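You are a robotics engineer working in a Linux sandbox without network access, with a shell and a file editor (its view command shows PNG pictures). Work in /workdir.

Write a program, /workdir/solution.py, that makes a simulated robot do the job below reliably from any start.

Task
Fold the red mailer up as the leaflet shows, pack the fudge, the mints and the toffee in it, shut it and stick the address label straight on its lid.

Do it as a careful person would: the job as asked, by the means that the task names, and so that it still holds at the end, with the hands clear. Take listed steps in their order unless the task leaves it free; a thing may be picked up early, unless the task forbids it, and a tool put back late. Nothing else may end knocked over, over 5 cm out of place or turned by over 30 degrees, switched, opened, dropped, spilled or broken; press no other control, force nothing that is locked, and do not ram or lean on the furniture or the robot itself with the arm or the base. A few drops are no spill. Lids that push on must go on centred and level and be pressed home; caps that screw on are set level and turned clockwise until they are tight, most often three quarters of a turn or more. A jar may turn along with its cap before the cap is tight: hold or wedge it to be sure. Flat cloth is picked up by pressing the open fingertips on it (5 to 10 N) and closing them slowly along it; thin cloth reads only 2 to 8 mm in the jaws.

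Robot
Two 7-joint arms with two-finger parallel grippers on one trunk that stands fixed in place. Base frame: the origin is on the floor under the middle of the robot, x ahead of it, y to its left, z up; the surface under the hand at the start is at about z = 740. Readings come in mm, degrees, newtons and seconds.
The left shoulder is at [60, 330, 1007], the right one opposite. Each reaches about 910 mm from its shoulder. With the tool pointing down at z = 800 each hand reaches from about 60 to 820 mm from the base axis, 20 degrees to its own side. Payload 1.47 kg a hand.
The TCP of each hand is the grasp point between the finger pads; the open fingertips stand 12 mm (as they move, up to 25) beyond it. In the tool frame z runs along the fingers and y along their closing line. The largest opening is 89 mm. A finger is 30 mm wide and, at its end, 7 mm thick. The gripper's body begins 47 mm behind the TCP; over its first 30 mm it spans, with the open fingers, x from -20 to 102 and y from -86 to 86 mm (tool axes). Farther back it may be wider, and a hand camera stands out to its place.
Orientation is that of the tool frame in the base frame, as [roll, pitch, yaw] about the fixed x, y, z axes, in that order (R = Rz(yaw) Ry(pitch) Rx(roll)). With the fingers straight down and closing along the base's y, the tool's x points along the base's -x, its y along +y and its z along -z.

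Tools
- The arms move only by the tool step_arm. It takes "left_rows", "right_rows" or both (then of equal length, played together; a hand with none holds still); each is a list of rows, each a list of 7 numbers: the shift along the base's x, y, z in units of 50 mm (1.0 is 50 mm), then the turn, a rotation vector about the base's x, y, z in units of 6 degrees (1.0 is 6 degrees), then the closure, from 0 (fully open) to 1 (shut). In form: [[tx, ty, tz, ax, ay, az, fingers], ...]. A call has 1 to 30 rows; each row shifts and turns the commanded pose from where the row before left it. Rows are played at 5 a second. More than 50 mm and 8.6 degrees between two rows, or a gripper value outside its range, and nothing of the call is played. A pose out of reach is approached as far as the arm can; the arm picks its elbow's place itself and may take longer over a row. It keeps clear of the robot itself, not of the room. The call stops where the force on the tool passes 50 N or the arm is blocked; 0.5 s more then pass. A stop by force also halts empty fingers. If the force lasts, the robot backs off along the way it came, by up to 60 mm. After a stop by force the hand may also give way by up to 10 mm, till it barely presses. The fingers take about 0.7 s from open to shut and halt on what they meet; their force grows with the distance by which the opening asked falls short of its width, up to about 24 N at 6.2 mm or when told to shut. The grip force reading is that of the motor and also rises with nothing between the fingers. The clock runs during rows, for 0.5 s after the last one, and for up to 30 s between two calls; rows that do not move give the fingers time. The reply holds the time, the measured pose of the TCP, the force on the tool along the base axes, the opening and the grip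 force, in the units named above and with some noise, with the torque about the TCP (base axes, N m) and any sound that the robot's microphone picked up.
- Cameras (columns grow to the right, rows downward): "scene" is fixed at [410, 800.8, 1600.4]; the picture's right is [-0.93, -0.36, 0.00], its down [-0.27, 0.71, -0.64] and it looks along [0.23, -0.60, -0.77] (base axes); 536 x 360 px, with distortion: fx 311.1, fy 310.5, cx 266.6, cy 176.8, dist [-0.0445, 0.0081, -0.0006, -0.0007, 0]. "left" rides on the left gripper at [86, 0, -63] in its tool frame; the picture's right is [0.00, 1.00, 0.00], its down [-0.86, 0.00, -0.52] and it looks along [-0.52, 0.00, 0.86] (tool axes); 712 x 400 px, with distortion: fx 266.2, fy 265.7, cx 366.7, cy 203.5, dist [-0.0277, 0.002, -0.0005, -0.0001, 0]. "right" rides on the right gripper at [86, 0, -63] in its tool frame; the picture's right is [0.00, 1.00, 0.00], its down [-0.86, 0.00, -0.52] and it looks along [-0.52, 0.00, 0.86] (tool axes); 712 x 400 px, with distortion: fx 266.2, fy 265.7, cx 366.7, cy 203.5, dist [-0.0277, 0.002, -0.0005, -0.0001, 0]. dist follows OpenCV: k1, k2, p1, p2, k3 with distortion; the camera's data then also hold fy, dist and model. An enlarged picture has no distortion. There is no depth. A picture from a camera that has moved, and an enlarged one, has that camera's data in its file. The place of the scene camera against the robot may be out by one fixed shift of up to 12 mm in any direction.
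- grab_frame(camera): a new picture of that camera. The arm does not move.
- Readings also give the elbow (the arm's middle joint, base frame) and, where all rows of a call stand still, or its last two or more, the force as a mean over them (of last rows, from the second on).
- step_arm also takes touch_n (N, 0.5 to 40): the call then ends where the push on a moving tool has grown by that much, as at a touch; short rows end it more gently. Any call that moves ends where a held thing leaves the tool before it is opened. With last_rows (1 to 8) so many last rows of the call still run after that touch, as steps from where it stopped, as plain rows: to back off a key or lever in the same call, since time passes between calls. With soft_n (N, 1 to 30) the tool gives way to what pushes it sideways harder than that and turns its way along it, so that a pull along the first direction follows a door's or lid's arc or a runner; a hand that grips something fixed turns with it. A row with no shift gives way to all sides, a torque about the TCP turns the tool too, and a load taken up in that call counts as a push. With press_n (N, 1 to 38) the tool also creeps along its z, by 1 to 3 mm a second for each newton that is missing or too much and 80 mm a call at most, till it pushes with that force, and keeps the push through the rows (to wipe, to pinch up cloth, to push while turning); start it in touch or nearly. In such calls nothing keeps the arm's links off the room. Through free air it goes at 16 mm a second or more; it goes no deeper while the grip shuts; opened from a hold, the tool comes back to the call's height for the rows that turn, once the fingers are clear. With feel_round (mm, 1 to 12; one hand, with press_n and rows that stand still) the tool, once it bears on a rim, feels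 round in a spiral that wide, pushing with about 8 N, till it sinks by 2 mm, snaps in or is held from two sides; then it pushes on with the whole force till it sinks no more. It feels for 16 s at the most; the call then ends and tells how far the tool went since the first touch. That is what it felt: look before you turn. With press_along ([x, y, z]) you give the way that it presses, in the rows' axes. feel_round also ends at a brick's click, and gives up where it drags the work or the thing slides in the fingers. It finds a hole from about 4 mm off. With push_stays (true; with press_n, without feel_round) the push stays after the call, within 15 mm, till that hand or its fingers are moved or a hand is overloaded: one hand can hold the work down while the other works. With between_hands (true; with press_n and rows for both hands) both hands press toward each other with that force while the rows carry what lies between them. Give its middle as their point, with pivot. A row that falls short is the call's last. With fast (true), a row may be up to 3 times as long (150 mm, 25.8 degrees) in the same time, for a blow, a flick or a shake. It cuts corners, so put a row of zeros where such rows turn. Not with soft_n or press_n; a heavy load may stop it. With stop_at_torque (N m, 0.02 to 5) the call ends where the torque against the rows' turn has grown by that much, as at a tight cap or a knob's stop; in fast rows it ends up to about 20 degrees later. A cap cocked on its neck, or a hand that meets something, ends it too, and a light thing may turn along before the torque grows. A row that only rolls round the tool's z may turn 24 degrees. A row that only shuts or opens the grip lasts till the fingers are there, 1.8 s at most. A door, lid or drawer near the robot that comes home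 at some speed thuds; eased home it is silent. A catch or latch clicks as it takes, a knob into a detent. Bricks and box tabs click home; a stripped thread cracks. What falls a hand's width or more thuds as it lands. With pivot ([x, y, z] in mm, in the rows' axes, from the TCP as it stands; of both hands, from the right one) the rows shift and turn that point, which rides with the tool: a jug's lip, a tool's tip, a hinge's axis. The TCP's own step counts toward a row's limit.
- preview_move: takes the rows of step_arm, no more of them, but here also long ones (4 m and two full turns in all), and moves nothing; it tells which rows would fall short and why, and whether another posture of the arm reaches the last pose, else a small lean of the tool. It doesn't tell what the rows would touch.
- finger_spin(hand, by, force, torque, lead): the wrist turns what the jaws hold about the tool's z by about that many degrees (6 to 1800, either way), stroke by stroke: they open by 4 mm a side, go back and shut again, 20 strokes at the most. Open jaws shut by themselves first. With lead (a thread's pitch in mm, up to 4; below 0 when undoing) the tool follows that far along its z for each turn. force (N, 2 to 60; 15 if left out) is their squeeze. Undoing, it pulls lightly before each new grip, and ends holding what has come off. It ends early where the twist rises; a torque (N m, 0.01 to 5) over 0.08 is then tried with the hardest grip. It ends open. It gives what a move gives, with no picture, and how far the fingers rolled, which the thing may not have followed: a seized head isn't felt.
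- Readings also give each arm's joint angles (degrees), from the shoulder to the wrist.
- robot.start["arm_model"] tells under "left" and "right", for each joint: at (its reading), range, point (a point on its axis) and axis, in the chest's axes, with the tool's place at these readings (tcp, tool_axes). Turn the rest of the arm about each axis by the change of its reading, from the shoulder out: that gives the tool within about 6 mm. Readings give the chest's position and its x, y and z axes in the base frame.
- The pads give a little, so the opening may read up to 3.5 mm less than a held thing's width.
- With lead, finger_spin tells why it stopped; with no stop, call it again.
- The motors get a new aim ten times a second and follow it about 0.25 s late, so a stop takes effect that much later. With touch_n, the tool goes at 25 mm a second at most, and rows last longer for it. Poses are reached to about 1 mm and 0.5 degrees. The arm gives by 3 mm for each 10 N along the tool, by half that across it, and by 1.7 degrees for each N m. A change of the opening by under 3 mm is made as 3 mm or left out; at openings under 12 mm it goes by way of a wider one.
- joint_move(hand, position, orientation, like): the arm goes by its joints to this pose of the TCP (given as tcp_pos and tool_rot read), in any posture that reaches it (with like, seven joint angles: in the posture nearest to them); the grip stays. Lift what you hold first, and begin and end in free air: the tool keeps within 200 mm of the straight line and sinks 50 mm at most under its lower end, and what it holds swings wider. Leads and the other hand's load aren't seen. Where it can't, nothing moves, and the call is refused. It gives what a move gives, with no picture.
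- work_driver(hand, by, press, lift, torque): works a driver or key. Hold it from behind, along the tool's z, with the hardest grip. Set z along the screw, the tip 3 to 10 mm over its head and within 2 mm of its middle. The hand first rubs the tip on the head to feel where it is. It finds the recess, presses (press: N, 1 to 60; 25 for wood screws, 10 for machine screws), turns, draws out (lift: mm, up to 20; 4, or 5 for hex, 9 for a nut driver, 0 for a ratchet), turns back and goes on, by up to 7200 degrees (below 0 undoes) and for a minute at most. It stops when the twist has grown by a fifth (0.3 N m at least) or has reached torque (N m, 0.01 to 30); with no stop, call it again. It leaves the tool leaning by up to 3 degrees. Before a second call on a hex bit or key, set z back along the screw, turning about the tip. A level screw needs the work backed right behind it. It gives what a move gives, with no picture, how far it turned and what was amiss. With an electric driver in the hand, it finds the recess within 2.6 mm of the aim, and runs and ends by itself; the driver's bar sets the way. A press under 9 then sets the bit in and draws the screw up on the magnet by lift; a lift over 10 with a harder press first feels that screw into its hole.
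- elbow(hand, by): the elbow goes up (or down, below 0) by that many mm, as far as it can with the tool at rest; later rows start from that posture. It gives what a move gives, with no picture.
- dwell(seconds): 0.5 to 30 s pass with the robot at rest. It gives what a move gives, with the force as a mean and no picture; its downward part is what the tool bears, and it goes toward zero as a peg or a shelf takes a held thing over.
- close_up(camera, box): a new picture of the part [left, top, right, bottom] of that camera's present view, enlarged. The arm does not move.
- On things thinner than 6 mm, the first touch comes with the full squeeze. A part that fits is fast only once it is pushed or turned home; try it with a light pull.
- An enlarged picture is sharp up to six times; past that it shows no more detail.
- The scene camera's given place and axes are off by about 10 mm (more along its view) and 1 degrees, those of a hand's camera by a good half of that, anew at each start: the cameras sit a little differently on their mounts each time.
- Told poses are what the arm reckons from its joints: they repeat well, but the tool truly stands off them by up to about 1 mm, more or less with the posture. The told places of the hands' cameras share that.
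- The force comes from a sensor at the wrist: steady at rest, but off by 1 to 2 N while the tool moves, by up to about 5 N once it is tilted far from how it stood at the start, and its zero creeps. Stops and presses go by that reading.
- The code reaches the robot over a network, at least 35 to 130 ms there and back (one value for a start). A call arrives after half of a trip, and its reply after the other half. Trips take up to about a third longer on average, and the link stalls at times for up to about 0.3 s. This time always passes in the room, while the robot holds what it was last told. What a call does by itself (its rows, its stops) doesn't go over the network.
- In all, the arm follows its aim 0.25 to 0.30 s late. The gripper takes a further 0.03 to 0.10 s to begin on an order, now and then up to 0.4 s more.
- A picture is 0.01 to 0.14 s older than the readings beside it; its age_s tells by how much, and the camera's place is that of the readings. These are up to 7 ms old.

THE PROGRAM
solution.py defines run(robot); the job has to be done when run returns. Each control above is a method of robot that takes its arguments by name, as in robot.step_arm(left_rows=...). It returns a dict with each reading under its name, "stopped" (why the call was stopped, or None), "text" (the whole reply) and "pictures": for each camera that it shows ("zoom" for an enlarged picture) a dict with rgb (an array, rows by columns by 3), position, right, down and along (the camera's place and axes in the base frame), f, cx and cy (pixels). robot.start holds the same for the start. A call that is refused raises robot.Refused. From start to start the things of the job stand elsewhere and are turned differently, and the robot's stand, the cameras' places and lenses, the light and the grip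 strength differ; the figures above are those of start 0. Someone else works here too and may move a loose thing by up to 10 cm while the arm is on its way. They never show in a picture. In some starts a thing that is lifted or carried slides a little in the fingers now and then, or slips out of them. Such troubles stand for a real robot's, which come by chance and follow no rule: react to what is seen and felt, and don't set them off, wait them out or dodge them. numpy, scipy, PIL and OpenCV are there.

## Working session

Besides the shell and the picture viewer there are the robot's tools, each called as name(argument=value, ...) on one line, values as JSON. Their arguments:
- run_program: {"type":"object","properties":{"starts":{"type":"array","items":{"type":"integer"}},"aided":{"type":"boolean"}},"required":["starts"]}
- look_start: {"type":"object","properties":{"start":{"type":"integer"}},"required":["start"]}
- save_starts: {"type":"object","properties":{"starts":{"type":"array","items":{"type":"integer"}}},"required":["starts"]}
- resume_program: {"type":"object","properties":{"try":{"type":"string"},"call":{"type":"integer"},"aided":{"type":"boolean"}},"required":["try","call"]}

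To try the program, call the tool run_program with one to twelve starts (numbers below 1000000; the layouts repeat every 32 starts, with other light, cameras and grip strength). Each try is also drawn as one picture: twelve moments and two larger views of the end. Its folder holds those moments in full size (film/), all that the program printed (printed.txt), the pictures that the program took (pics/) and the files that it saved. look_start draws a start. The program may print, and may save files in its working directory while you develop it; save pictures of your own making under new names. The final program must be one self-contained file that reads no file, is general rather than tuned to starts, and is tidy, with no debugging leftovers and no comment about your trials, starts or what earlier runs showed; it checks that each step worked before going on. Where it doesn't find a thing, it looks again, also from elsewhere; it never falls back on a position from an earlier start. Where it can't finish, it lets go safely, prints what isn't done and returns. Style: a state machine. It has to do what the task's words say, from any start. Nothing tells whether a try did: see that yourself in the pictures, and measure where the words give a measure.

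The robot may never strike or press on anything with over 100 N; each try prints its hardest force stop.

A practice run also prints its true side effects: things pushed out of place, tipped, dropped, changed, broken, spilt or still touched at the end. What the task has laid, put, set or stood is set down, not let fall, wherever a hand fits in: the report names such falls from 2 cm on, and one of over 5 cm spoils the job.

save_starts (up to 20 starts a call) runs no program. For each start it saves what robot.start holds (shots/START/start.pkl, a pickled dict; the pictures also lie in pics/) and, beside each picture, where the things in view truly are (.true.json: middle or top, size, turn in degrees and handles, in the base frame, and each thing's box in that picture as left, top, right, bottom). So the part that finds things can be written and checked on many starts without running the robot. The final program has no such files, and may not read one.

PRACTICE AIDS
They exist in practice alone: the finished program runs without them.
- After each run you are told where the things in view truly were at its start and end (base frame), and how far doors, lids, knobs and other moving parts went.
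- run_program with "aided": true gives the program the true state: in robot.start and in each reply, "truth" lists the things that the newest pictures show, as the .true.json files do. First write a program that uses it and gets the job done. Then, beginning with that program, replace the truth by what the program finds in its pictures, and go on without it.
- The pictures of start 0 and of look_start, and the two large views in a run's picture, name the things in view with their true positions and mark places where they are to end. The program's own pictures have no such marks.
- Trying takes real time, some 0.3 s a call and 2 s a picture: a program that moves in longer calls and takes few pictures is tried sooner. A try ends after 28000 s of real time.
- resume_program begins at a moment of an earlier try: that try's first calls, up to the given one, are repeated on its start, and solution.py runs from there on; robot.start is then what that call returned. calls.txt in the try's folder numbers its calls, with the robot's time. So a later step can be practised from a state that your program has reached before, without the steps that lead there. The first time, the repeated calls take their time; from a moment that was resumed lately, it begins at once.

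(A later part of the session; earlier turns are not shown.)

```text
truly, parts that move: red mailer left outer wall turns from 90 (shut) to 0 (open) degrees: -0 at the start, -0 to 0.1 on the way, 0.1 at the end; red mailer left wall top turns from 90 (shut) to 0 (open) degrees: 0 at the start, 0 to 0 on the way, -0 at the end; red mailer left front ear turns from 90 (shut) to 0 (open) degrees: -0 at the start, -0 to -0 on the way, -0 at the end; red mailer left inner wall turns from 90 (shut) to 0 (open) degrees: 0 at the start, 0 to 0 on the way, -0 at the end; red mailer left back ear turns from 90 (shut) to 0 (open) degrees: 0 at the start, 0 to 0 on the way, 0 at the end; red mailer right inner wall turns from 90 (shut) to 0 (open) degrees: 0 at the start, 0 to 0 on the way, -0 at the end; red mailer right wall top turns from 90 (shut) to 0 (open) degrees: 0 at the start, 0 to 0 on the way, -0 at the end; red mailer front wall turns from 90 (shut) to 0 (open) degrees: 0 at the start, 0 to 0.2 on the way, 0.2 at the end
{'position': array([ 282.4, -228.5, 1137.8]), 'right': array([ 5.e-04,  1.e+00, -5.e-03]), 'down': array([0.7536, 0.0028, 0.6573]), 'along': array([ 0.6574, -0.0041, -0.7536]), 'f': 266.2, 'cx': 366.7, 'cy': 203.5, 'fy': 265.7, 'dist': array([-0.0277,  0.002 , -0.0005, -0.0001,  0.    ]), 'model': 'radial', 'age_s': 0.122, 'rgb': 'ndarray'}
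9.6 [[  1.8  -0.4  14.  103.6   0.2  76.9  15.7]] [[ 57.8  -0.6 -41.8 103.5  -0.3  77.   16. ]]
z -1.9127620232012532 [-3.54 -2.9  12.51]

left_joint angles: [-7.0, -22.6, -0.6, 125.3, -0.2, 77.2, -7.6]
left_elbow: [-4.0, 322.9, 1298.1]
right_tcp_pos: [481.9, -29.7, 749.9]
right_tool_rot: [179.8, 0.5, 178.6]
right_force: [5.9, -1.0, 13.4]
right_mean force: [5.46, -0.87, 12.91]
right_moment: [-0.05, 0.06, 0.04]
right_finger_gap: 91.5
right_gripper_force: 3.3
right_joint angles: [153.4, -66.4, -106.7, 112.2, -73.3, 66.5, -99.9]
right_elbow: [328.1, -408.1, 1109.9]
right joints allow a turn about the tool's z of: [290.0, -70.0]
chest position: [0.1, 0.1, 1007.1]
chest axes: [[1.0, 0.0, 0.0001], [0.0, 1.0, 0.0], [-0.0001, 0.0, 1.0]]
RESULT -2.0 [-41.98172527   0.30211639   0.        ] -89.0 34.9

start 14: the program ran to its end; ended at 52 s after 28 calls; force stops 0; side effects: none; picture: runs/051_start14/film.png
truly, at the start (base frame, mm): red mailer middle [530.0, -134.0, 741.0], turned 145.0 degrees; fudge middle [424.0, 160.0, 749.0], turned 177.0 degrees; red mailer inside top [528.0, -137.0, 743.0], turned 145.0 degrees; mints middle [663.0, 190.0, 749.0], turned 35.0 degrees; toffee middle [507.0, -533.0, 749.0], turned 74.0 degrees; address label middle [678.0, -417.0, 810.0], turned -128.0 degrees; red mailer tuck flap middle [382.0, -344.0, 741.0], turned to -0.0 degrees (shut 90.0, open 0.0); red mailer lid middle [430.0, -277.0, 741.0], turned to -0.0 degrees (shut 90.0, open 0.0); red mailer left lid wing middle [522.0, -343.0, 741.0], turned to 0.0 degrees (shut 90.0, open 0.0); red mailer right lid wing middle [336.0, -212.0, 741.0], turned to 0.0 degrees (shut 90.0, open 0.0); red mailer back wall middle [480.0, -206.0, 741.0], turned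 to -0.0 degrees (shut 90.0, open 0.0); red mailer right inner wall middle [370.0, -21.0, 741.0], turned to 0.0 degrees (shut 90.0, open 0.0); red mailer right wall top middle [396.0, -39.0, 741.0], turned to 0.0 degrees (shut 90.0, open 0.0); red mailer right front ear middle [478.0, 9.0, 741.0], turned to -0.0 degrees (shut 90.0, open 0.0); red mailer left back ear middle [583.0, -278.0, 741.0], turned to 0.0 degrees (shut 90.0, open 0.0); red mailer right outer wall middle [422.0, -58.0, 741.0], turned to -0.0 degrees (shut 90.0, open 0.0)
truly, at the end (base frame, mm): red mailer middle [527.0, -134.0, 742.0], turned 145.0 degrees; fudge middle [424.0, 160.0, 749.0], turned 177.0 degrees; red mailer inside top [525.0, -137.0, 743.0], turned 145.0 degrees; mints middle [663.0, 190.0, 749.0], turned 35.0 degrees; toffee middle [507.0, -533.0, 749.0], turned 74.0 degrees; address label middle [678.0, -417.0, 810.0], turned -128.0 degrees; red mailer back wall middle [477.0, -206.0, 741.0], turned to 0.0 degrees (shut 90.0, open 0.0); red mailer left back ear middle [581.0, -277.0, 742.0], turned to 0.0 degrees (shut 90.0, open 0.0); red mailer left outer wall middle [636.0, -209.0, 742.0], turned to 0.0 degrees (shut 90.0, open 0.0); red mailer lid middle [427.0, -277.0, 742.0], turned to 0.0 degrees (shut 90.0, open 0.0); red mailer left lid wing middle [520.0, -343.0, 742.0], turned to 0.0 degrees (shut 90.0, open 0.0); red mailer left wall top middle [662.0, -228.0, 742.0], turned to -0.0 degrees (shut 90.0, open 0.0); red mailer front wall middle [577.0, -62.0, 742.0], turned to 0.0 degrees (shut 90.0, open 0.0); red mailer right back ear middle [374.0, -133.0, 742.0], turned to 0.0 degrees (shut 90.0, open 0.0); red mailer left front ear middle [680.0, -135.0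, 742.0], turned to 0.0 degrees (shut 90.0, open 0.0); red mailer right outer wall middle [418.0, -58.0, 742.0], turned to 0.1 degrees (shut 90.0, open 0.0)
truly, parts that move: red mailer tuck flap turns from 90 (shut) to 0 (open) degrees: -0 at the start, -0 to -0 on the way, -0 at the end; red mailer lid turns from 90 (shut) to 0 (open) degrees: -0 at the start, -0 to -0 on the way, 0 at the end; red mailer left lid wing turns from 90 (shut) to 0 (open) degrees: 0 at the start, 0 to 0 on the way, 0 at the end; red mailer right lid wing turns from 90 (shut) to 0 (open) degrees: 0 at the start, 0 to 0 on the way, 0 at the end; red mailer back wall turns from 90 (shut) to 0 (open) degrees: -0 at the start, -0 to -0 on the way, 0 at the end; red mailer right inner wall turns from 90 (shut) to 0 (open) degrees: 0 at the start, 0 to 0 on the way, -0 at the end; red mailer right wall top turns from 90 (shut) to 0 (open) degrees: 0 at the start, 0 to 0 on the way, -0 at the end; red mailer right front ear turns from 90 (shut) to 0 (open) degrees: -0 at the start, -0 to -0 on the way, 0 at the end
{'position': array([ 280.9, -230.3, 1138.3]), 'right': array([ 1.05e-02,  1.00e+00, -9.00e-04]), 'down': array([ 0.7547, -0.0073,  0.6559]), 'along': array([ 0.6559, -0.0076, -0.7548]), 'f': 266.2, 'cx': 366.7, 'cy': 203.5, 'fy': 265.7, 'dist': array([-0.0277,  0.002 , -0.0005, -0.0001,  0.    ]), 'model': 'radial', 'age_s': 0.045, 'rgb': 'ndarray'}
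17.7 [[ 6.000e+00 -5.000e-01  9.700e+00  1.037e+02  1.000e-01  7.670e+01
   1.570e+01]] [[ 88.9  -1.5 -72.4 103.6  -1.4  76.9  17.1]]
z -1.239159390216173 [-2.66 -2.61 12.59]
int angles: [-3.1, -22.7, -4.0, 125.3, -1.5, 77.3, -6.5]
left_elbow: [-5.0, 330.0, 1297.9]
right_tcp_pos: [457.2, -166.0, 741.0]
right_tool_rot: [-179.8, 0.1, -117.0]
right_force: [2.8, -0.9, 14.5]
right_mean force: [4.1, 0.06, 12.8]
right_moment: [-0.01, -0.03, -0.14]
right_finger_gap: 91.7
right_gripper_force: 0.0
right_joint angles: [125.3, -72.5, -99.7, 130.5, -82.7, 71.4, -169.9]
right_elbow: [265.0, -530.0, 1087.1]
right joints allow a turn about the tool's z of: [360.0, 0.0]
chest position: [-0.2, 0.2, 1007.0]
chest axes: [[1.0, 0.0, 0.0002], [0.0, 1.0, -0.0001], [-0.0002, 0.0001, 1.0]]
RESULT 125.0 [-3.  0.  0.] 145.0 52.0

start 1: the program ran to its end; ended at 41 s after 25 calls; force stops 0; side effects: none; picture: runs/051_start1/film.png
truly, at the start (base frame, mm): red mailer middle [462.0, -129.0, 741.0], turned -127.0 degrees; fudge middle [385.0, 335.0, 749.0], turned -103.0 degrees; red mailer inside top [466.0, -132.0, 743.0], turned -127.0 degrees; mints middle [342.0, 212.0, 749.0], turned -90.0 degrees; toffee middle [461.0, -408.0, 749.0], turned 131.0 degrees; address label middle [575.0, -445.0, 810.0], turned -104.0 degrees; red mailer left front ear middle [469.0, 23.0, 741.0], turned to -0.0 degrees (shut 90.0, open 0.0); red mailer right back ear middle [456.0, -282.0, 741.0], turned to 0.0 degrees (shut 90.0, open 0.0); red mailer right lid wing middle [535.0, -326.0, 741.0], turned to 0.0 degrees (shut 90.0, open 0.0); red mailer right outer wall middle [383.0, -235.0, 741.0], turned to -0.0 degrees (shut 90.0, open 0.0); red mailer left wall top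 middle [561.0, 2.0, 741.0], turned to 0.0 degrees (shut 90.0, open 0.0); red mailer left outer wall middle [542.0, -23.0, 741.0], turned to -0.0 degrees (shut 90.0, open 0.0); red mailer back wall middle [533.0, -182.0, 741.0], turned to -0.0 degrees (shut 90.0, open 0.0); red mailer right wall top middle [363.0, -261.0, 741.0], turned to 0.0 degrees (shut 90.0, open 0.0); red mailer left inner wall middle [580.0, 28.0, 741.0], turned to 0.0 degrees (shut 90.0, open 0.0); red mailer lid middle [602.0, -234.0, 741.0], turned to -0.0 degrees (shut 90.0, open 0.0)
truly, at the end (base frame, mm): red mailer middle [437.0, -130.0, 742.0], turned -121.0 degrees; fudge middle [385.0, 335.0, 749.0], turned -103.0 degrees; red mailer inside top [440.0, -133.0, 743.0], turned -121.0 degrees; mints middle [342.0, 212.0, 749.0], turned -90.0 degrees; toffee middle [461.0, -408.0, 749.0], turned 131.0 degrees; address label middle [575.0, -445.0, 810.0], turned -104.0 degrees; mailer leaflet middle [636.0, 344.0, 873.0], turned -109.0 degrees; red mailer back wall middle [512.0, -175.0, 741.0], turned to 0.0 degrees (shut 90.0, open 0.0); red mailer lid middle [587.0, -219.0, 741.0], turned to -0.0 degrees (shut 90.0, open 0.0); red mailer right back ear middle [447.0, -283.0, 742.0], turned to 0.3 degrees (shut 90.0, open 0.0); red mailer right lid wing middle [530.0, -318.0, 742.0], turned to 0.0 degrees (shut 90.0, open 0.0); red mailer left back ear middle [575.0, -66.0, 742.0], turned to 0.4 degrees (shut 90.0, open 0.0); red mailer left lid wing middle [645.0, -122.0, 742.0], turned to 0.0 degrees (shut 90.0, open 0.0); red mailer tuck flap middle [658.0, -262.0, 742.0], turned to -0.0 degrees (shut 90.0, open 0.0); red mailer right outer wall middle [369.0, -245.0, 742.0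], turned to 0.6 degrees (shut 90.0, open 0.0); red mailer left inner wall middle [537.0, 39.0, 742.0], turned to -0.0 degrees (shut 90.0, open 0.0)
truly, parts that move: red mailer left front ear turns from 90 (shut) to 0 (open) degrees: -0 at the start, -0 to -0 on the way, 0 at the end; red mailer right back ear turns from 90 (shut) to 0 (open) degrees: 0 at the start, 0 to 0.3 on the way, 0.3 at the end; red mailer right lid wing turns from 90 (shut) to 0 (open) degrees: 0 at the start, 0 to 0 on the way, 0 at the end; red mailer right outer wall turns from 90 (shut) to 0 (open) degrees: -0 at the start, -0 to 0.6 on the way, 0.6 at the end; red mailer left wall top turns from 90 (shut) to 0 (open) degrees: 0 at the start, 0 to 0 on the way, -0 at the end; red mailer left outer wall turns from 90 (shut) to 0 (open) degrees: -0 at the start, -0 to -0 on the way, 0 at the end; red mailer back wall turns from 90 (shut) to 0 (open) degrees: -0 at the start, -0 to -0 on the way, 0 at the end; red mailer right wall top turns from 90 (shut) to 0 (open) degrees: 0 at the start, 0 to 0 on the way, -0 at the end
{'position': array([ 282.1, -231.5, 1138.2]), 'right': array([ 0.0018,  1.    , -0.0014]), 'down': array([ 7.546e-01, -4.000e-04,  6.562e-01]), 'along': array([ 0.6562, -0.0023, -0.7546]), 'f': 266.2, 'cx': 366.7, 'cy': 203.5, 'fy': 265.7, 'dist': array([-0.0277,  0.002 , -0.0005, -0.0001,  0.    ]), 'model': 'radial', 'age_s': 0.039, 'rgb': 'ndarray'}
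10.2 [[ 2.800e+00 -3.000e-01  1.300e+01  1.033e+02  1.000e-01  7.700e+01
   1.580e+01]] [[ 42.7  -0.3 -26.8 103.4   0.   77.   16.1]]
z -1.2454306174748808 [-3.27 -3.2  12.91]
 angles: [-6.1, -22.4, -1.4, 125.2, -0.5, 77.3, -7.3]
left_elbow: [-3.1, 325.0, 1298.0]
right_tcp_pos: [447.3, -153.6, 751.3]
right_tool_rot: [179.9, 0.6, -161.8]
right_force: [5.2, 0.3, 13.7]
right_mean force: [4.88, -0.17, 13.39]
right_moment: [-0.24, -0.11, -0.03]
right_finger_gap: 91.4
right_gripper_force: 3.2
right_joint angles: [126.2, -69.3, -99.0, 132.0, -80.3, 69.4, -123.3]
right_elbow: [264.7, -523.0, 1102.9]
right joints allow a turn about the tool's z of: [330.0, -50.0]
chest position: [-0.1, 0.1, 1006.9]
chest axes: [[1.0, 0.0, 0.0001], [0.0, 1.0, -0.0001], [-0.0001, 0.0001, 1.0]]
RESULT 37.0 [-22.65872837   2.47107793   0.        ] -121.0 40.5

start 13: the program ran to its end; ended at 33 s after 23 calls; force stops 0; side effects: none; picture: runs/051_start13/film.png
truly, at the start (base frame, mm): red mailer middle [452.0, -81.0, 741.0], turned -65.0 degrees; fudge middle [346.0, 251.0, 749.0], turned -127.0 degrees; red mailer inside top [456.0, -80.0, 743.0], turned -65.0 degrees; mints middle [472.0, 269.0, 749.0], turned 32.0 degrees; toffee middle [407.0, -344.0, 749.0], turned 140.0 degrees; address label middle [551.0, -350.0, 810.0], turned -54.0 degrees; label stand middle [558.0, -345.0, 775.0], turned -54.0 degrees; red mailer right front ear middle [427.0, -232.0, 741.0], turned to -0.0 degrees (shut 90.0, open 0.0); red mailer right inner wall middle [535.0, -260.0, 741.0], turned to 0.0 degrees (shut 90.0, open 0.0); red mailer right wall top middle [522.0, -231.0, 741.0], turned to 0.0 degrees (shut 90.0, open 0.0); red mailer right outer wall middle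 [508.0, -201.0, 741.0], turned to -0.0 degrees (shut 90.0, open 0.0); red mailer left wall top middle [382.0, 68.0, 741.0], turned to 0.0 degrees (shut 90.0, open 0.0); red mailer left outer wall middle [396.0, 39.0, 741.0], turned to -0.0 degrees (shut 90.0, open 0.0); red mailer left inner wall middle [369.0, 97.0, 741.0], turned to 0.0 degrees (shut 90.0, open 0.0); red mailer left back ear middle [477.0, 70.0, 741.0], turned to 0.0 degrees (shut 90.0, open 0.0); red mailer left front ear middle [320.0, -4.0, 741.0], turned to -0.0 degrees (shut 90.0, open 0.0)
truly, at the end (base frame, mm): red mailer middle [419.0, -78.0, 741.0], turned -72.0 degrees; fudge middle [346.0, 251.0, 749.0], turned -127.0 degrees; red mailer inside top [423.0, -77.0, 743.0], turned -72.0 degrees; mints middle [472.0, 269.0, 749.0], turned 32.0 degrees; toffee middle [407.0, -344.0, 749.0], turned 140.0 degrees; address label middle [551.0, -350.0, 810.0], turned -54.0 degrees; red mailer right back ear middle [540.0, -171.0, 742.0], turned to 0.4 degrees (shut 90.0, open 0.0); red mailer right outer wall middle [460.0, -204.0, 742.0], turned to 0.2 degrees (shut 90.0, open 0.0); red mailer right wall top middle [470.0, -235.0, 742.0], turned to -0.0 degrees (shut 90.0, open 0.0); red mailer right inner wall middle [480.0, -265.0, 742.0], turned to -0.0 degrees (shut 90.0, open 0.0); label stand middle [558.0, -345.0, 775.0], turned -54.0 degrees; red mailer left lid wing middle [551.0, 84.0, 742.0], turned to 0.0 degrees (shut 90.0, open 0.0); red mailer right lid wing middle [621.0, -132.0, 742.0], turned to 0.2 degrees (shut 90.0, open 0.0); red mailer left back ear middle [462.0, 68.0, 742.0], turned to 0.3 degrees (shut 90.0, open 0.0); red mailer right front ear middle [376.0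, -225.0, 742.0], turned to 0.0 degrees (shut 90.0, open 0.0); red mailer back wall middle [503.0, -51.0, 742.0], turned to 0.0 degrees (shut 90.0, open 0.0)
truly, parts that move: red mailer right front ear turns from 90 (shut) to 0 (open) degrees: -0 at the start, -0 to -0 on the way, 0 at the end; red mailer right inner wall turns from 90 (shut) to 0 (open) degrees: 0 at the start, 0 to 0 on the way, -0 at the end; red mailer right wall top turns from 90 (shut) to 0 (open) degrees: 0 at the start, 0 to 0 on the way, -0 at the end; red mailer right outer wall turns from 90 (shut) to 0 (open) degrees: -0 at the start, -0 to 0.2 on the way, 0.2 at the end; red mailer left wall top turns from 90 (shut) to 0 (open) degrees: 0 at the start, 0 to 0 on the way, -0 at the end; red mailer left outer wall turns from 90 (shut) to 0 (open) degrees: -0 at the start, -0 to 0.2 on the way, 0.2 at the end; red mailer left inner wall turns from 90 (shut) to 0 (open) degrees: 0 at the start, 0 to 0 on the way, 0 at the end; red mailer left back ear turns from 90 (shut) to 0 (open) degrees: 0 at the start, 0 to 0.3 on the way, 0.3 at the end
{'position': array([ 280.8, -230.8, 1138.1]), 'right': array([2.9e-03, 1.0e+00, 6.0e-04]), 'down': array([ 0.753 , -0.0026,  0.6581]), 'along': array([ 0.6581, -0.0015, -0.753 ]), 'f': 266.2, 'cx': 366.7, 'cy': 203.5, 'fy': 265.7, 'dist': array([-0.0277,  0.002 , -0.0005, -0.0001,  0.    ]), 'model': 'radial', 'age_s': 0.046, 'rgb': 'ndarray'}
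9.6 [[ 1.200e+01 -3.000e-01  3.800e+00  1.035e+02  1.000e-01  7.690e+01
   1.590e+01]] [[ 39.3  -0.3 -23.4 103.5  -0.2  77.   15.9]]
z -1.5805992269823719 [-3.23 -2.44 12.71]

left_joint angles: [2.6, -22.9, -8.6, 125.3, -3.4, 77.4, -4.5]
left_elbow: [-6.1, 340.9, 1297.1]
right_tcp_pos: [441.4, -64.9, 750.9]
right_tool_rot: [179.7, 0.0, 167.5]
right_force: [3.0, -0.6, 12.2]
right_mean force: [3.72, -0.3, 12.21]
right_moment: [-0.16, -0.07, 0.07]
right_finger_gap: 91.2
right_gripper_force: 3.2
right_joint angles: [144.7, -62.8, -104.8, 123.8, -73.6, 63.4, -86.4]
right_elbow: [307.1, -443.0, 1129.1]
right joints allow a turn about the tool's z of: [280.0, -90.0]
chest position: [-0.2, 0.2, 1007.2]
chest axes: [[1.0, 0.0, 0.0001], [0.0, 1.0, 0.0], [-0.0001, 0.0, 1.0]]
RESULT -25.0 [-31.21005083  -1.54405069   0.        ] -72.0 33.2

start 29: the program ran to its end; ended at 42 s after 27 calls; force stops 0; side effects: none; picture: runs/051_start29/film.png
truly, at the start (base frame, mm): red mailer middle [552.0, 17.0, 741.0], turned -114.0 degrees; fudge middle [554.0, 448.0, 749.0], turned 11.0 degrees; red mailer inside top [556.0, 15.0, 743.0], turned -114.0 degrees; mints middle [546.0, 286.0, 749.0], turned 6.0 degrees; toffee middle [577.0, -352.0, 749.0], turned -12.0 degrees; address label middle [803.0, -319.0, 810.0], turned -129.0 degrees; red mailer right back ear middle [580.0, -133.0, 741.0], turned to 0.0 degrees (shut 90.0, open 0.0); red mailer left front ear middle [524.0, 167.0, 741.0], turned to -0.0 degrees (shut 90.0, open 0.0); red mailer right lid wing middle [667.0, -158.0, 741.0], turned to 0.0 degrees (shut 90.0, open 0.0); red mailer right wall top middle [485.0, -134.0, 741.0], turned to 0.0 degrees (shut 90.0, open 0.0); red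 mailer right inner wall middle [473.0, -163.0, 741.0], turned to 0.0 degrees (shut 90.0, open 0.0); red mailer right outer wall middle [499.0, -104.0, 741.0], turned to -0.0 degrees (shut 90.0, open 0.0); red mailer left wall top middle [619.0, 168.0, 741.0], turned to 0.0 degrees (shut 90.0, open 0.0); red mailer left outer wall middle [605.0, 138.0, 741.0], turned to -0.0 degrees (shut 90.0, open 0.0); red mailer left inner wall middle [631.0, 197.0, 741.0], turned to 0.0 degrees (shut 90.0, open 0.0); red mailer front wall middle [472.0, 52.0, 741.0], turned to 0.0 degrees (shut 90.0, open 0.0)
truly, at the end (base frame, mm): red mailer middle [515.0, 13.0, 742.0], turned -106.0 degrees; fudge middle [554.0, 448.0, 749.0], turned 11.0 degrees; red mailer inside top [519.0, 12.0, 743.0], turned -106.0 degrees; mints middle [546.0, 286.0, 749.0], turned 6.0 degrees; toffee middle [577.0, -352.0, 749.0], turned -12.0 degrees; address label middle [803.0, -319.0, 810.0], turned -129.0 degrees; red mailer left inner wall middle [570.0, 202.0, 742.0], turned to -0.0 degrees (shut 90.0, open 0.0); red mailer left wall top middle [561.0, 171.0, 742.0], turned to -0.0 degrees (shut 90.0, open 0.0); red mailer left front ear middle [467.0, 158.0, 742.0], turned to 0.3 degrees (shut 90.0, open 0.0); red mailer left outer wall middle [552.0, 140.0, 742.0], turned to 0.2 degrees (shut 90.0, open 0.0); red mailer right inner wall middle [460.0, -176.0, 742.0], turned to -0.0 degrees (shut 90.0, open 0.0); red mailer right wall top middle [469.0, -145.0, 742.0], turned to -0.1 degrees (shut 90.0, open 0.0); red mailer right back ear middle [563.0, -132.0, 742.0], turned to 0.2 degrees (shut 90.0, open 0.0); red mailer right outer wall middle [478.0, -114.0, 742.0], turned to 0.3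 degrees (shut 90.0, open 0.0); red mailer left back ear middle [634.0, 110.0, 742.0], turned to 0.7 degrees (shut 90.0, open 0.0); red mailer right lid wing middle [652.0, -145.0, 742.0], turned to 0.2 degrees (shut 90.0, open 0.0)
truly, parts that move: red mailer right back ear turns from 90 (shut) to 0 (open) degrees: 0 at the start, 0 to 0.2 on the way, 0.2 at the end; red mailer left front ear turns from 90 (shut) to 0 (open) degrees: -0 at the start, -0 to 0.3 on the way, 0.3 at the end; red mailer right lid wing turns from 90 (shut) to 0 (open) degrees: 0 at the start, 0 to 0.2 on the way, 0.2 at the end; red mailer right wall top turns from 90 (shut) to 0 (open) degrees: 0 at the start, -0.1 to 0 on the way, -0.1 at the end; red mailer right inner wall turns from 90 (shut) to 0 (open) degrees: 0 at the start, 0 to 0 on the way, -0 at the end; red mailer right outer wall turns from 90 (shut) to 0 (open) degrees: -0 at the start, -0 to 0.3 on the way, 0.3 at the end; red mailer left wall top turns from 90 (shut) to 0 (open) degrees: 0 at the start, 0 to 0 on the way, -0 at the end; red mailer left outer wall turns from 90 (shut) to 0 (open) degrees: -0 at the start, -0 to 0.2 on the way, 0.2 at the end
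{'position': array([ 281.9, -231.5, 1137.8]), 'right': array([-9.0e-04,  1.0e+00, -6.2e-03]), 'down': array([0.7516, 0.0047, 0.6596]), 'along': array([ 0.6596, -0.0041, -0.7516]), 'f': 266.2, 'cx': 366.7, 'cy': 203.5, 'fy': 265.7, 'dist': array([-0.0277,  0.002 , -0.0005, -0.0001,  0.    ]), 'model': 'radial', 'age_s': 0.035, 'rgb': 'ndarray'}
14.7 [[ 49.5  -0.5 -33.7 103.5  -0.2  76.9  15.8]] [[ 89.7  -0.7 -73.6 103.3  -0.7  77.1  16.2]]
z -1.0097527665053576 [-2.04  2.41 11.89]

left_joint angles: [162.9, -69.9, -109.6, 95.5, -70.6, 69.2, -96.9]
left_elbow: [343.1, 366.0, 1091.1]
right_tcp_pos: [419.6, -380.3, 1051.2]
right_tool_rot: [-179.9, 0.2, 0.3]
right_force: [-0.3, 0.2, 0.2]
right_mean force: [-0.27, 0.11, 0.15]
right_moment: [-0.02, -0.04, 0.0]
right_finger_gap: 88.9
right_gripper_force: 0.0
right_joint angles: [63.0, -43.0, -50.6, 123.0, -31.6, 88.1, 22.3]
right_elbow: [16.9, -504.9, 1243.9]
left joints allow a turn about the tool's z of: [80.0, -280.0]
chest position: [-0.0, 0.2, 1007.2]
chest axes: [[1.0, 0.0, 0.0001], [0.0, 1.0, 0.0], [-0.0001, 0.0, 1.0]]
RESULT 24.0 [-35.09135047   1.24397149   0.        ] -106.0 42.0

start 3: the program ran to its end; ended at 35 s after 23 calls; force stops 0; side effects: none; picture: runs/051_start3/film.png
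truly, at the start (base frame, mm): red mailer middle [542.0, 93.0, 741.0], turned -84.0 degrees; fudge middle [764.0, 316.0, 749.0], turned 36.0 degrees; red mailer inside top [546.0, 93.0, 743.0], turned -84.0 degrees; mints middle [511.0, 415.0, 749.0], turned 114.0 degrees; toffee middle [857.0, -85.0, 749.0], turned -29.0 degrees; address label middle [682.0, -317.0, 810.0], turned -108.0 degrees; red mailer left front ear middle [443.0, 210.0, 741.0], turned to -0.0 degrees (shut 90.0, open 0.0); red mailer left outer wall middle [528.0, 225.0, 741.0], turned to -0.0 degrees (shut 90.0, open 0.0); red mailer left wall top middle [525.0, 257.0, 741.0], turned to 0.0 degrees (shut 90.0, open 0.0); red mailer left inner wall middle [522.0, 289.0, 741.0], turned to 0.0 degrees (shut 90.0, open 0.0); red mailer left back ear middle [615.0, 227.0, 741.0], turned to 0.0 degrees (shut 90.0, open 0.0); red mailer front wall middle [454.0, 84.0, 741.0], turned to 0.0 degrees (shut 90.0, open 0.0); red mailer right front ear middle [468.0, -41.0, 741.0], turned to -0.0 degrees (shut 90.0, open 0.0); red mailer back wall middle [629.0, 102.0, 741.0], turned to -0.0 degrees (shut 90.0, open 0.0); red mailer right inner wall middle [561.0, -103.0, 741.0], turned to 0.0 degrees (shut 90.0, open 0.0); red mailer right wall top middle [558.0, -71.0, 741.0], turned to 0.0 degrees (shut 90.0, open 0.0)
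truly, at the end (base frame, mm): red mailer middle [501.0, 94.0, 742.0], turned -87.0 degrees; fudge middle [764.0, 316.0, 749.0], turned 36.0 degrees; red mailer inside top [505.0, 94.0, 743.0], turned -87.0 degrees; mints middle [511.0, 415.0, 749.0], turned 114.0 degrees; toffee middle [857.0, -85.0, 749.0], turned -29.0 degrees; address label middle [682.0, -317.0, 810.0], turned -108.0 degrees; red mailer left outer wall middle [494.0, 227.0, 742.0], turned to 0.2 degrees (shut 90.0, open 0.0); red mailer left wall top middle [493.0, 259.0, 742.0], turned to -0.0 degrees (shut 90.0, open 0.0); red mailer left back ear middle [581.0, 224.0, 742.0], turned to 0.4 degrees (shut 90.0, open 0.0); red mailer left inner wall middle [491.0, 291.0, 742.0], turned to -0.0 degrees (shut 90.0, open 0.0); red mailer right inner wall middle [510.0, -102.0, 742.0], turned to -0.0 degrees (shut 90.0, open 0.0); red mailer left front ear middle [408.0, 216.0, 742.0], turned to 0.3 degrees (shut 90.0, open 0.0); red mailer back wall middle [589.0, 98.0, 742.0], turned to 0.0 degrees (shut 90.0, open 0.0); red mailer right wall top middle [509.0, -70.0, 742.0], turned to -0.0 degrees (shut 90.0, open 0.0); red mailer left lid wing middle [671.0, 216.0, 742.0], turned to 0.0 degrees (shut 90.0, open 0.0); red mailer front wall middle [413.0, 90.0, 742.0], turned to 0.1 degrees (shut 90.0, open 0.0)
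truly, parts that move: red mailer left front ear turns from 90 (shut) to 0 (open) degrees: -0 at the start, -0 to 0.3 on the way, 0.3 at the end; red mailer left outer wall turns from 90 (shut) to 0 (open) degrees: -0 at the start, -0 to 0.2 on the way, 0.2 at the end; red mailer left wall top turns from 90 (shut) to 0 (open) degrees: 0 at the start, 0 to 0 on the way, -0 at the end; red mailer left inner wall turns from 90 (shut) to 0 (open) degrees: 0 at the start, 0 to 0 on the way, -0 at the end; red mailer left back ear turns from 90 (shut) to 0 (open) degrees: 0 at the start, 0 to 0.4 on the way, 0.4 at the end; red mailer front wall turns from 90 (shut) to 0 (open) degrees: 0 at the start, 0 to 0.1 on the way, 0.1 at the end; red mailer right front ear turns from 90 (shut) to 0 (open) degrees: -0 at the start, -0 to -0 on the way, -0 at the end; red mailer back wall turns from 90 (shut) to 0 (open) degrees: -0 at the start, -0 to 0.1 on the way, 0 at the end
{'position': array([ 281.6, -228.8, 1138.2]), 'right': array([ 4.0e-04,  1.0e+00, -4.2e-03]), 'down': array([0.7525, 0.0025, 0.6586]), 'along': array([ 0.6586, -0.0034, -0.7525]), 'f': 266.2, 'cx': 366.7, 'cy': 203.5, 'fy': 265.7, 'dist': array([-0.0277,  0.002 , -0.0005, -0.0001,  0.    ]), 'model': 'radial', 'age_s': 0.118, 'rgb': 'ndarray'}
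9.5 [[ 49.4  -0.4 -33.5 103.5  -0.3  76.9  15.9]] [[ 44.9  -0.3 -29.  103.4  -0.3  77.   16. ]]
z -0.8797017462093208 [-4.18  1.58 12.4 ]
3.8
left_joint angles: [36.6, 30.9, -10.9, 114.6, 9.8, 34.7, -163.4]
left_elbow: [222.0, 221.9, 1231.8]
right_tcp_pos: [419.4, -379.4, 1051.3]
right_tool_rot: [179.9, 0.0, 0.1]
right_force: [0.0, -0.1, 0.0]
right_mean force: [-0.03, -0.19, -0.01]
right_moment: [0.01, -0.01, -0.01]
right_finger_gap: 88.8
right_gripper_force: 0.0
right_joint angles: [38.7, -29.7, -36.5, 124.7, -17.5, 80.4, 8.8]
right_elbow: [-5.0, -422.0, 1282.1]
left joints allow a turn about the tool's z of: [60.0, -360.0]
chest position: [0.0, 0.1, 1007.0]
chest axes: [[1.0, 0.0, 0.0001], [0.0, 1.0, 0.0], [-0.0001, 0.0, 1.0]]
RESULT -6.0 [-40.83569442  -1.08770028   0.        ] -87.0 35.1

start 16: the program ran to its end; ended at 41 s after 25 calls; force stops 0; side effects: none; picture: runs/051_start16/film.png
truly, at the start (base frame, mm): red mailer middle [419.0, -148.0, 741.0], turned -72.0 degrees; fudge middle [394.0, 202.0, 749.0], turned -99.0 degrees; red mailer inside top [423.0, -147.0, 743.0], turned -72.0 degrees; mints middle [502.0, 236.0, 749.0], turned 74.0 degrees; toffee middle [326.0, -427.0, 749.0], turned 114.0 degrees; address label middle [422.0, -437.0, 810.0], turned -85.0 degrees; red mailer left back ear middle [463.0, -2.0, 741.0], turned to 0.0 degrees (shut 90.0, open 0.0); red mailer left inner wall middle [359.0, 39.0, 741.0], turned to 0.0 degrees (shut 90.0, open 0.0); red mailer left wall top middle [369.0, 9.0, 741.0], turned to 0.0 degrees (shut 90.0, open 0.0); red mailer left lid wing middle [552.0, 13.0, 741.0], turned to 0.0 degrees (shut 90.0, open 0.0); red mailer left outer wall middle [379.0, -22.0, 741.0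], turned to -0.0 degrees (shut 90.0, open 0.0); label stand middle [431.0, -436.0, 775.0], turned -85.0 degrees; red mailer right wall top middle [469.0, -306.0, 741.0], turned to 0.0 degrees (shut 90.0, open 0.0); red mailer right front ear middle [375.0, -295.0, 741.0], turned to -0.0 degrees (shut 90.0, open 0.0); red mailer right inner wall middle [479.0, -336.0, 741.0], turned to 0.0 degrees (shut 90.0, open 0.0); red mailer right outer wall middle [459.0, -275.0, 741.0], turned to -0.0 degrees (shut 90.0, open 0.0)
truly, at the end (base frame, mm): red mailer middle [382.0, -147.0, 742.0], turned -77.0 degrees; fudge middle [394.0, 202.0, 749.0], turned -99.0 degrees; red mailer inside top [386.0, -146.0, 743.0], turned -77.0 degrees; mints middle [502.0, 236.0, 749.0], turned 74.0 degrees; toffee middle [326.0, -427.0, 749.0], turned 114.0 degrees; address label middle [422.0, -437.0, 810.0], turned -85.0 degrees; mailer leaflet middle [735.0, 240.0, 873.0], turned -80.0 degrees; red mailer right back ear middle [495.0, -251.0, 742.0], turned to 0.3 degrees (shut 90.0, open 0.0); red mailer right lid wing middle [579.0, -219.0, 742.0], turned to 0.1 degrees (shut 90.0, open 0.0); red mailer back wall middle [468.0, -128.0, 742.0], turned to 0.0 degrees (shut 90.0, open 0.0); red mailer lid middle [553.0, -109.0, 742.0], turned to -0.0 degrees (shut 90.0, open 0.0); red mailer right outer wall middle [411.0, -276.0, 742.0], turned to 0.2 degrees (shut 90.0, open 0.0); red mailer right wall top middle [418.0, -308.0, 742.0], turned to -0.0 degrees (shut 90.0, open 0.0); red mailer tuck flap middle [633.0, -91.0, 742.0], turned to 0.0 degrees (shut 90.0, open 0.0); red mailer right inner wall middle [425.0, -339.0, 742.0], turned to -0.0 degrees (shut 90.0, open 0.0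); red mailer left lid wing middle [529.0, 2.0, 742.0], turned to 0.0 degrees (shut 90.0, open 0.0)
truly, parts that move: red mailer left back ear turns from 90 (shut) to 0 (open) degrees: 0 at the start, 0 to 0 on the way, 0 at the end; red mailer left inner wall turns from 90 (shut) to 0 (open) degrees: 0 at the start, 0 to 0 on the way, 0 at the end; red mailer left wall top turns from 90 (shut) to 0 (open) degrees: 0 at the start, 0 to 0 on the way, -0 at the end; red mailer left lid wing turns from 90 (shut) to 0 (open) degrees: 0 at the start, 0 to 0 on the way, 0 at the end; red mailer left outer wall turns from 90 (shut) to 0 (open) degrees: -0 at the start, -0 to 0.2 on the way, 0.2 at the end; red mailer right wall top turns from 90 (shut) to 0 (open) degrees: 0 at the start, 0 to 0 on the way, -0 at the end; red mailer right front ear turns from 90 (shut) to 0 (open) degrees: -0 at the start, -0 to -0 on the way, -0 at the end; red mailer right inner wall turns from 90 (shut) to 0 (open) degrees: 0 at the start, 0 to 0 on the way, -0 at the end
{'position': array([ 281.4, -230.6, 1138.3]), 'right': array([-0.003 ,  1.    ,  0.0046]), 'down': array([ 0.754 , -0.0008,  0.6569]), 'along': array([ 0.6569,  0.0054, -0.754 ]), 'f': 266.2, 'cx': 366.7, 'cy': 203.5, 'fy': 265.7, 'dist': array([-0.0277,  0.002 , -0.0005, -0.0001,  0.    ]), 'model': 'radial', 'age_s': 0.081, 'rgb': 'ndarray'}
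17.3 [[ 4.000e-01 -4.000e-01  1.530e+01  1.035e+02  1.000e-01  7.700e+01
   1.570e+01]] [[ 89.5  -0.9 -73.  103.3  -1.2  77.1  16.6]]
z -1.7500738372721116 [-3.33 -2.83 13.22]
.1
left_joint angles: [-8.3, -22.5, 0.3, 125.1, 0.2, 77.5, -8.1]
left_elbow: [-2.9, 321.0, 1298.0]
right_tcp_pos: [410.6, -136.1, 750.0]
right_tool_rot: [180.0, 0.3, 171.1]
right_force: [3.9, -1.6, 15.3]
right_mean force: [4.29, -0.89, 13.8]
right_moment: [-0.02, 0.02, 0.03]
right_finger_gap: 91.5
right_gripper_force: 3.4
right_joint angles: [127.9, -64.3, -99.7, 136.7, -78.4, 65.2, -91.2]
right_elbow: [264.8, -510.1, 1126.0]
right joints allow a turn about the tool's z of: [300.0, -80.0]
chest position: [-0.2, 0.1, 1007.0]
chest axes: [[1.0, 0.0, 0.0001], [0.0, 1.0, 0.0], [-0.0001, 0.0, 1.0]]
RESULT -18.0 [-36.06745806  -2.3626376    0.        ] -77.0 40.5

start 7: the program crashed; ended at 29 s after 17 calls; force stops 0; side effects: none; picture: runs/051_start7/film.png
truly, at the start (base frame, mm): red mailer middle [635.0, -141.0, 741.0], turned 26.0 degrees; fudge middle [435.0, 256.0, 749.0], turned 39.0 degrees; red mailer inside top [633.0, -137.0, 743.0], turned 26.0 degrees; mints middle [633.0, 243.0, 749.0], turned 46.0 degrees; toffee middle [441.0, -362.0, 749.0], turned -107.0 degrees; address label middle [585.0, -366.0, 810.0], turned -121.0 degrees; label stand middle [593.0, -371.0, 775.0], turned -121.0 degrees; red mailer left front ear middle [559.0, -273.0, 741.0], turned to -0.0 degrees (shut 90.0, open 0.0); red mailer left inner wall middle [457.0, -226.0, 741.0], turned to 0.0 degrees (shut 90.0, open 0.0); red mailer left wall top middle [486.0, -212.0, 741.0], turned to 0.0 degrees (shut 90.0, open 0.0); red mailer left outer wall middle [515.0, -198.0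, 741.0], turned to -0.0 degrees (shut 90.0, open 0.0); red mailer tuck flap middle [523.0, 91.0, 741.0], turned to -0.0 degrees (shut 90.0, open 0.0); red mailer front wall middle [673.0, -220.0, 741.0], turned to 0.0 degrees (shut 90.0, open 0.0); red mailer lid middle [559.0, 17.0, 741.0], turned to -0.0 degrees (shut 90.0, open 0.0); red mailer left lid wing middle [456.0, -32.0, 741.0], turned to 0.0 degrees (shut 90.0, open 0.0); red mailer left back ear middle [483.0, -117.0, 741.0], turned to 0.0 degrees (shut 90.0, open 0.0)
truly, at the end (base frame, mm): red mailer middle [635.0, -141.0, 741.0], turned 26.0 degrees; fudge middle [435.0, 256.0, 749.0], turned 39.0 degrees; red mailer inside top [633.0, -137.0, 743.0], turned 26.0 degrees; mints middle [633.0, 243.0, 749.0], turned 46.0 degrees; toffee middle [441.0, -362.0, 749.0], turned -107.0 degrees; address label middle [585.0, -366.0, 810.0], turned -121.0 degrees; red mailer back wall middle [596.0, -61.0, 741.0], turned to -0.0 degrees (shut 90.0, open 0.0); red mailer left back ear middle [483.0, -117.0, 741.0], turned to 0.0 degrees (shut 90.0, open 0.0); red mailer left outer wall middle [515.0, -198.0, 741.0], turned to -0.0 degrees (shut 90.0, open 0.0); red mailer front wall middle [673.0, -220.0, 741.0], turned to 0.0 degrees (shut 90.0, open 0.0); red mailer lid middle [559.0, 17.0, 741.0], turned to -0.0 degrees (shut 90.0, open 0.0); red mailer left wall top middle [486.0, -212.0, 741.0], turned to 0.0 degrees (shut 90.0, open 0.0); red mailer left front ear middle [559.0, -273.0, 741.0], turned to -0.0 degrees (shut 90.0, open 0.0); red mailer right back ear middle [710.0, -8.0, 741.0], turned to 0.0 degrees (shut 90.0, open 0.0); red mailer right outer wall middle [754.0, -83.0, 741.0],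 turned to -0.0 degrees (shut 90.0, open 0.0); red mailer left lid wing middle [456.0, -32.0, 741.0], turned to 0.0 degrees (shut 90.0, open 0.0)
truly, parts that move: red mailer left front ear turns from 90 (shut) to 0 (open) degrees: -0 at the start, -0 to -0 on the way, -0 at the end; red mailer left inner wall turns from 90 (shut) to 0 (open) degrees: 0 at the start, 0 to 0 on the way, 0 at the end; red mailer left wall top turns from 90 (shut) to 0 (open) degrees: 0 at the start, 0 to 0 on the way, 0 at the end; red mailer left outer wall turns from 90 (shut) to 0 (open) degrees: -0 at the start, -0 to -0 on the way, -0 at the end; red mailer tuck flap turns from 90 (shut) to 0 (open) degrees: -0 at the start, -0 to -0 on the way, -0 at the end; red mailer front wall turns from 90 (shut) to 0 (open) degrees: 0 at the start, 0 to 0 on the way, 0 at the end; red mailer lid turns from 90 (shut) to 0 (open) degrees: -0 at the start, -0 to -0 on the way, -0 at the end; red mailer left lid wing turns from 90 (shut) to 0 (open) degrees: 0 at the start, 0 to 0 on the way, 0 at the end
{'position': array([ 280.8, -230. , 1138. ]), 'right': array([ 4.9e-03,  1.0e+00, -5.0e-04]), 'down': array([ 0.7559, -0.0033,  0.6547]), 'along': array([ 0.6547, -0.0036, -0.7559]), 'f': 266.2, 'cx': 366.7, 'cy': 203.5, 'fy': 265.7, 'dist': array([-0.0277,  0.002 , -0.0005, -0.0001,  0.    ]), 'model': 'radial', 'age_s': 0.047, 'rgb': 'ndarray'}
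17.6 [[ 17.3  -0.4  -1.4 103.4  -0.3  76.9  16.1]] [[ 89.9  -1.3 -73.5 103.5  -1.1  76.8  16.6]]
Traceback (most recent call last):
  File "solution.py", line 346, in run
    H.bring({h:[P(0,60)]+way},100); H.move({h:P(0,7)}); H.press(h,15)
    ~~~~~~~^^^^^^^^^^^^^^^^^^^^^^^
  File "solution.py", line 314, in bring
    self.move(ways)
    ~~~~~~~~~^^^^^^
  File "solution.py", line 257, in move
    done, touched = self.play({hand: path[:30] for hand, path in paths.items()}, options)
                    ~~~~~~~~~^^^^^^^^^^^^^^^^^^^^^^^^^^^^^^^^^^^^^^^^^^^^^^^^^^^^^^^^^^^^
  File "solution.py", line 281, in play
    raise Trouble("a pose is out of reach")
<run_path>.Trouble: a pose is out of reach
```

```bash
cd /workdir && ls runs/051_start4/pics | head -40 && python3 - <<'E'
from PIL import Image
import glob
rows=[]
for s in (4,28,1,16):
    fs=[f for f in sorted(glob.glob(f'runs/051_start{s}/pics/*.png')) if '/000_' not in f and 'scene' not in f]
    rows.append([fs[i] for i in (0,1,4,5)])
W=Image.new('RGB',(4*480,4*270))
for j,r in enumerate(rows):
    for i,f in enumerate(r): W.paste(Image.open(f).convert('RGB').resize((480,270),Image.LANCZOS),(i*480,j*270))
W.save('pics/m.png')
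E
```

```text
000_left.json
000_left.png
000_right.json
000_right.png
000_scene.json
000_scene.png
003_left.json
003_left.png
004_right.json
004_right.png
007_left.json
007_left.png
008_right.json
008_right.png
010_left.json
010_left.png
011_right.json
011_right.png
012_scene.json
012_scene.png
026_left.json
026_left.png
027_right.json
027_right.png
```

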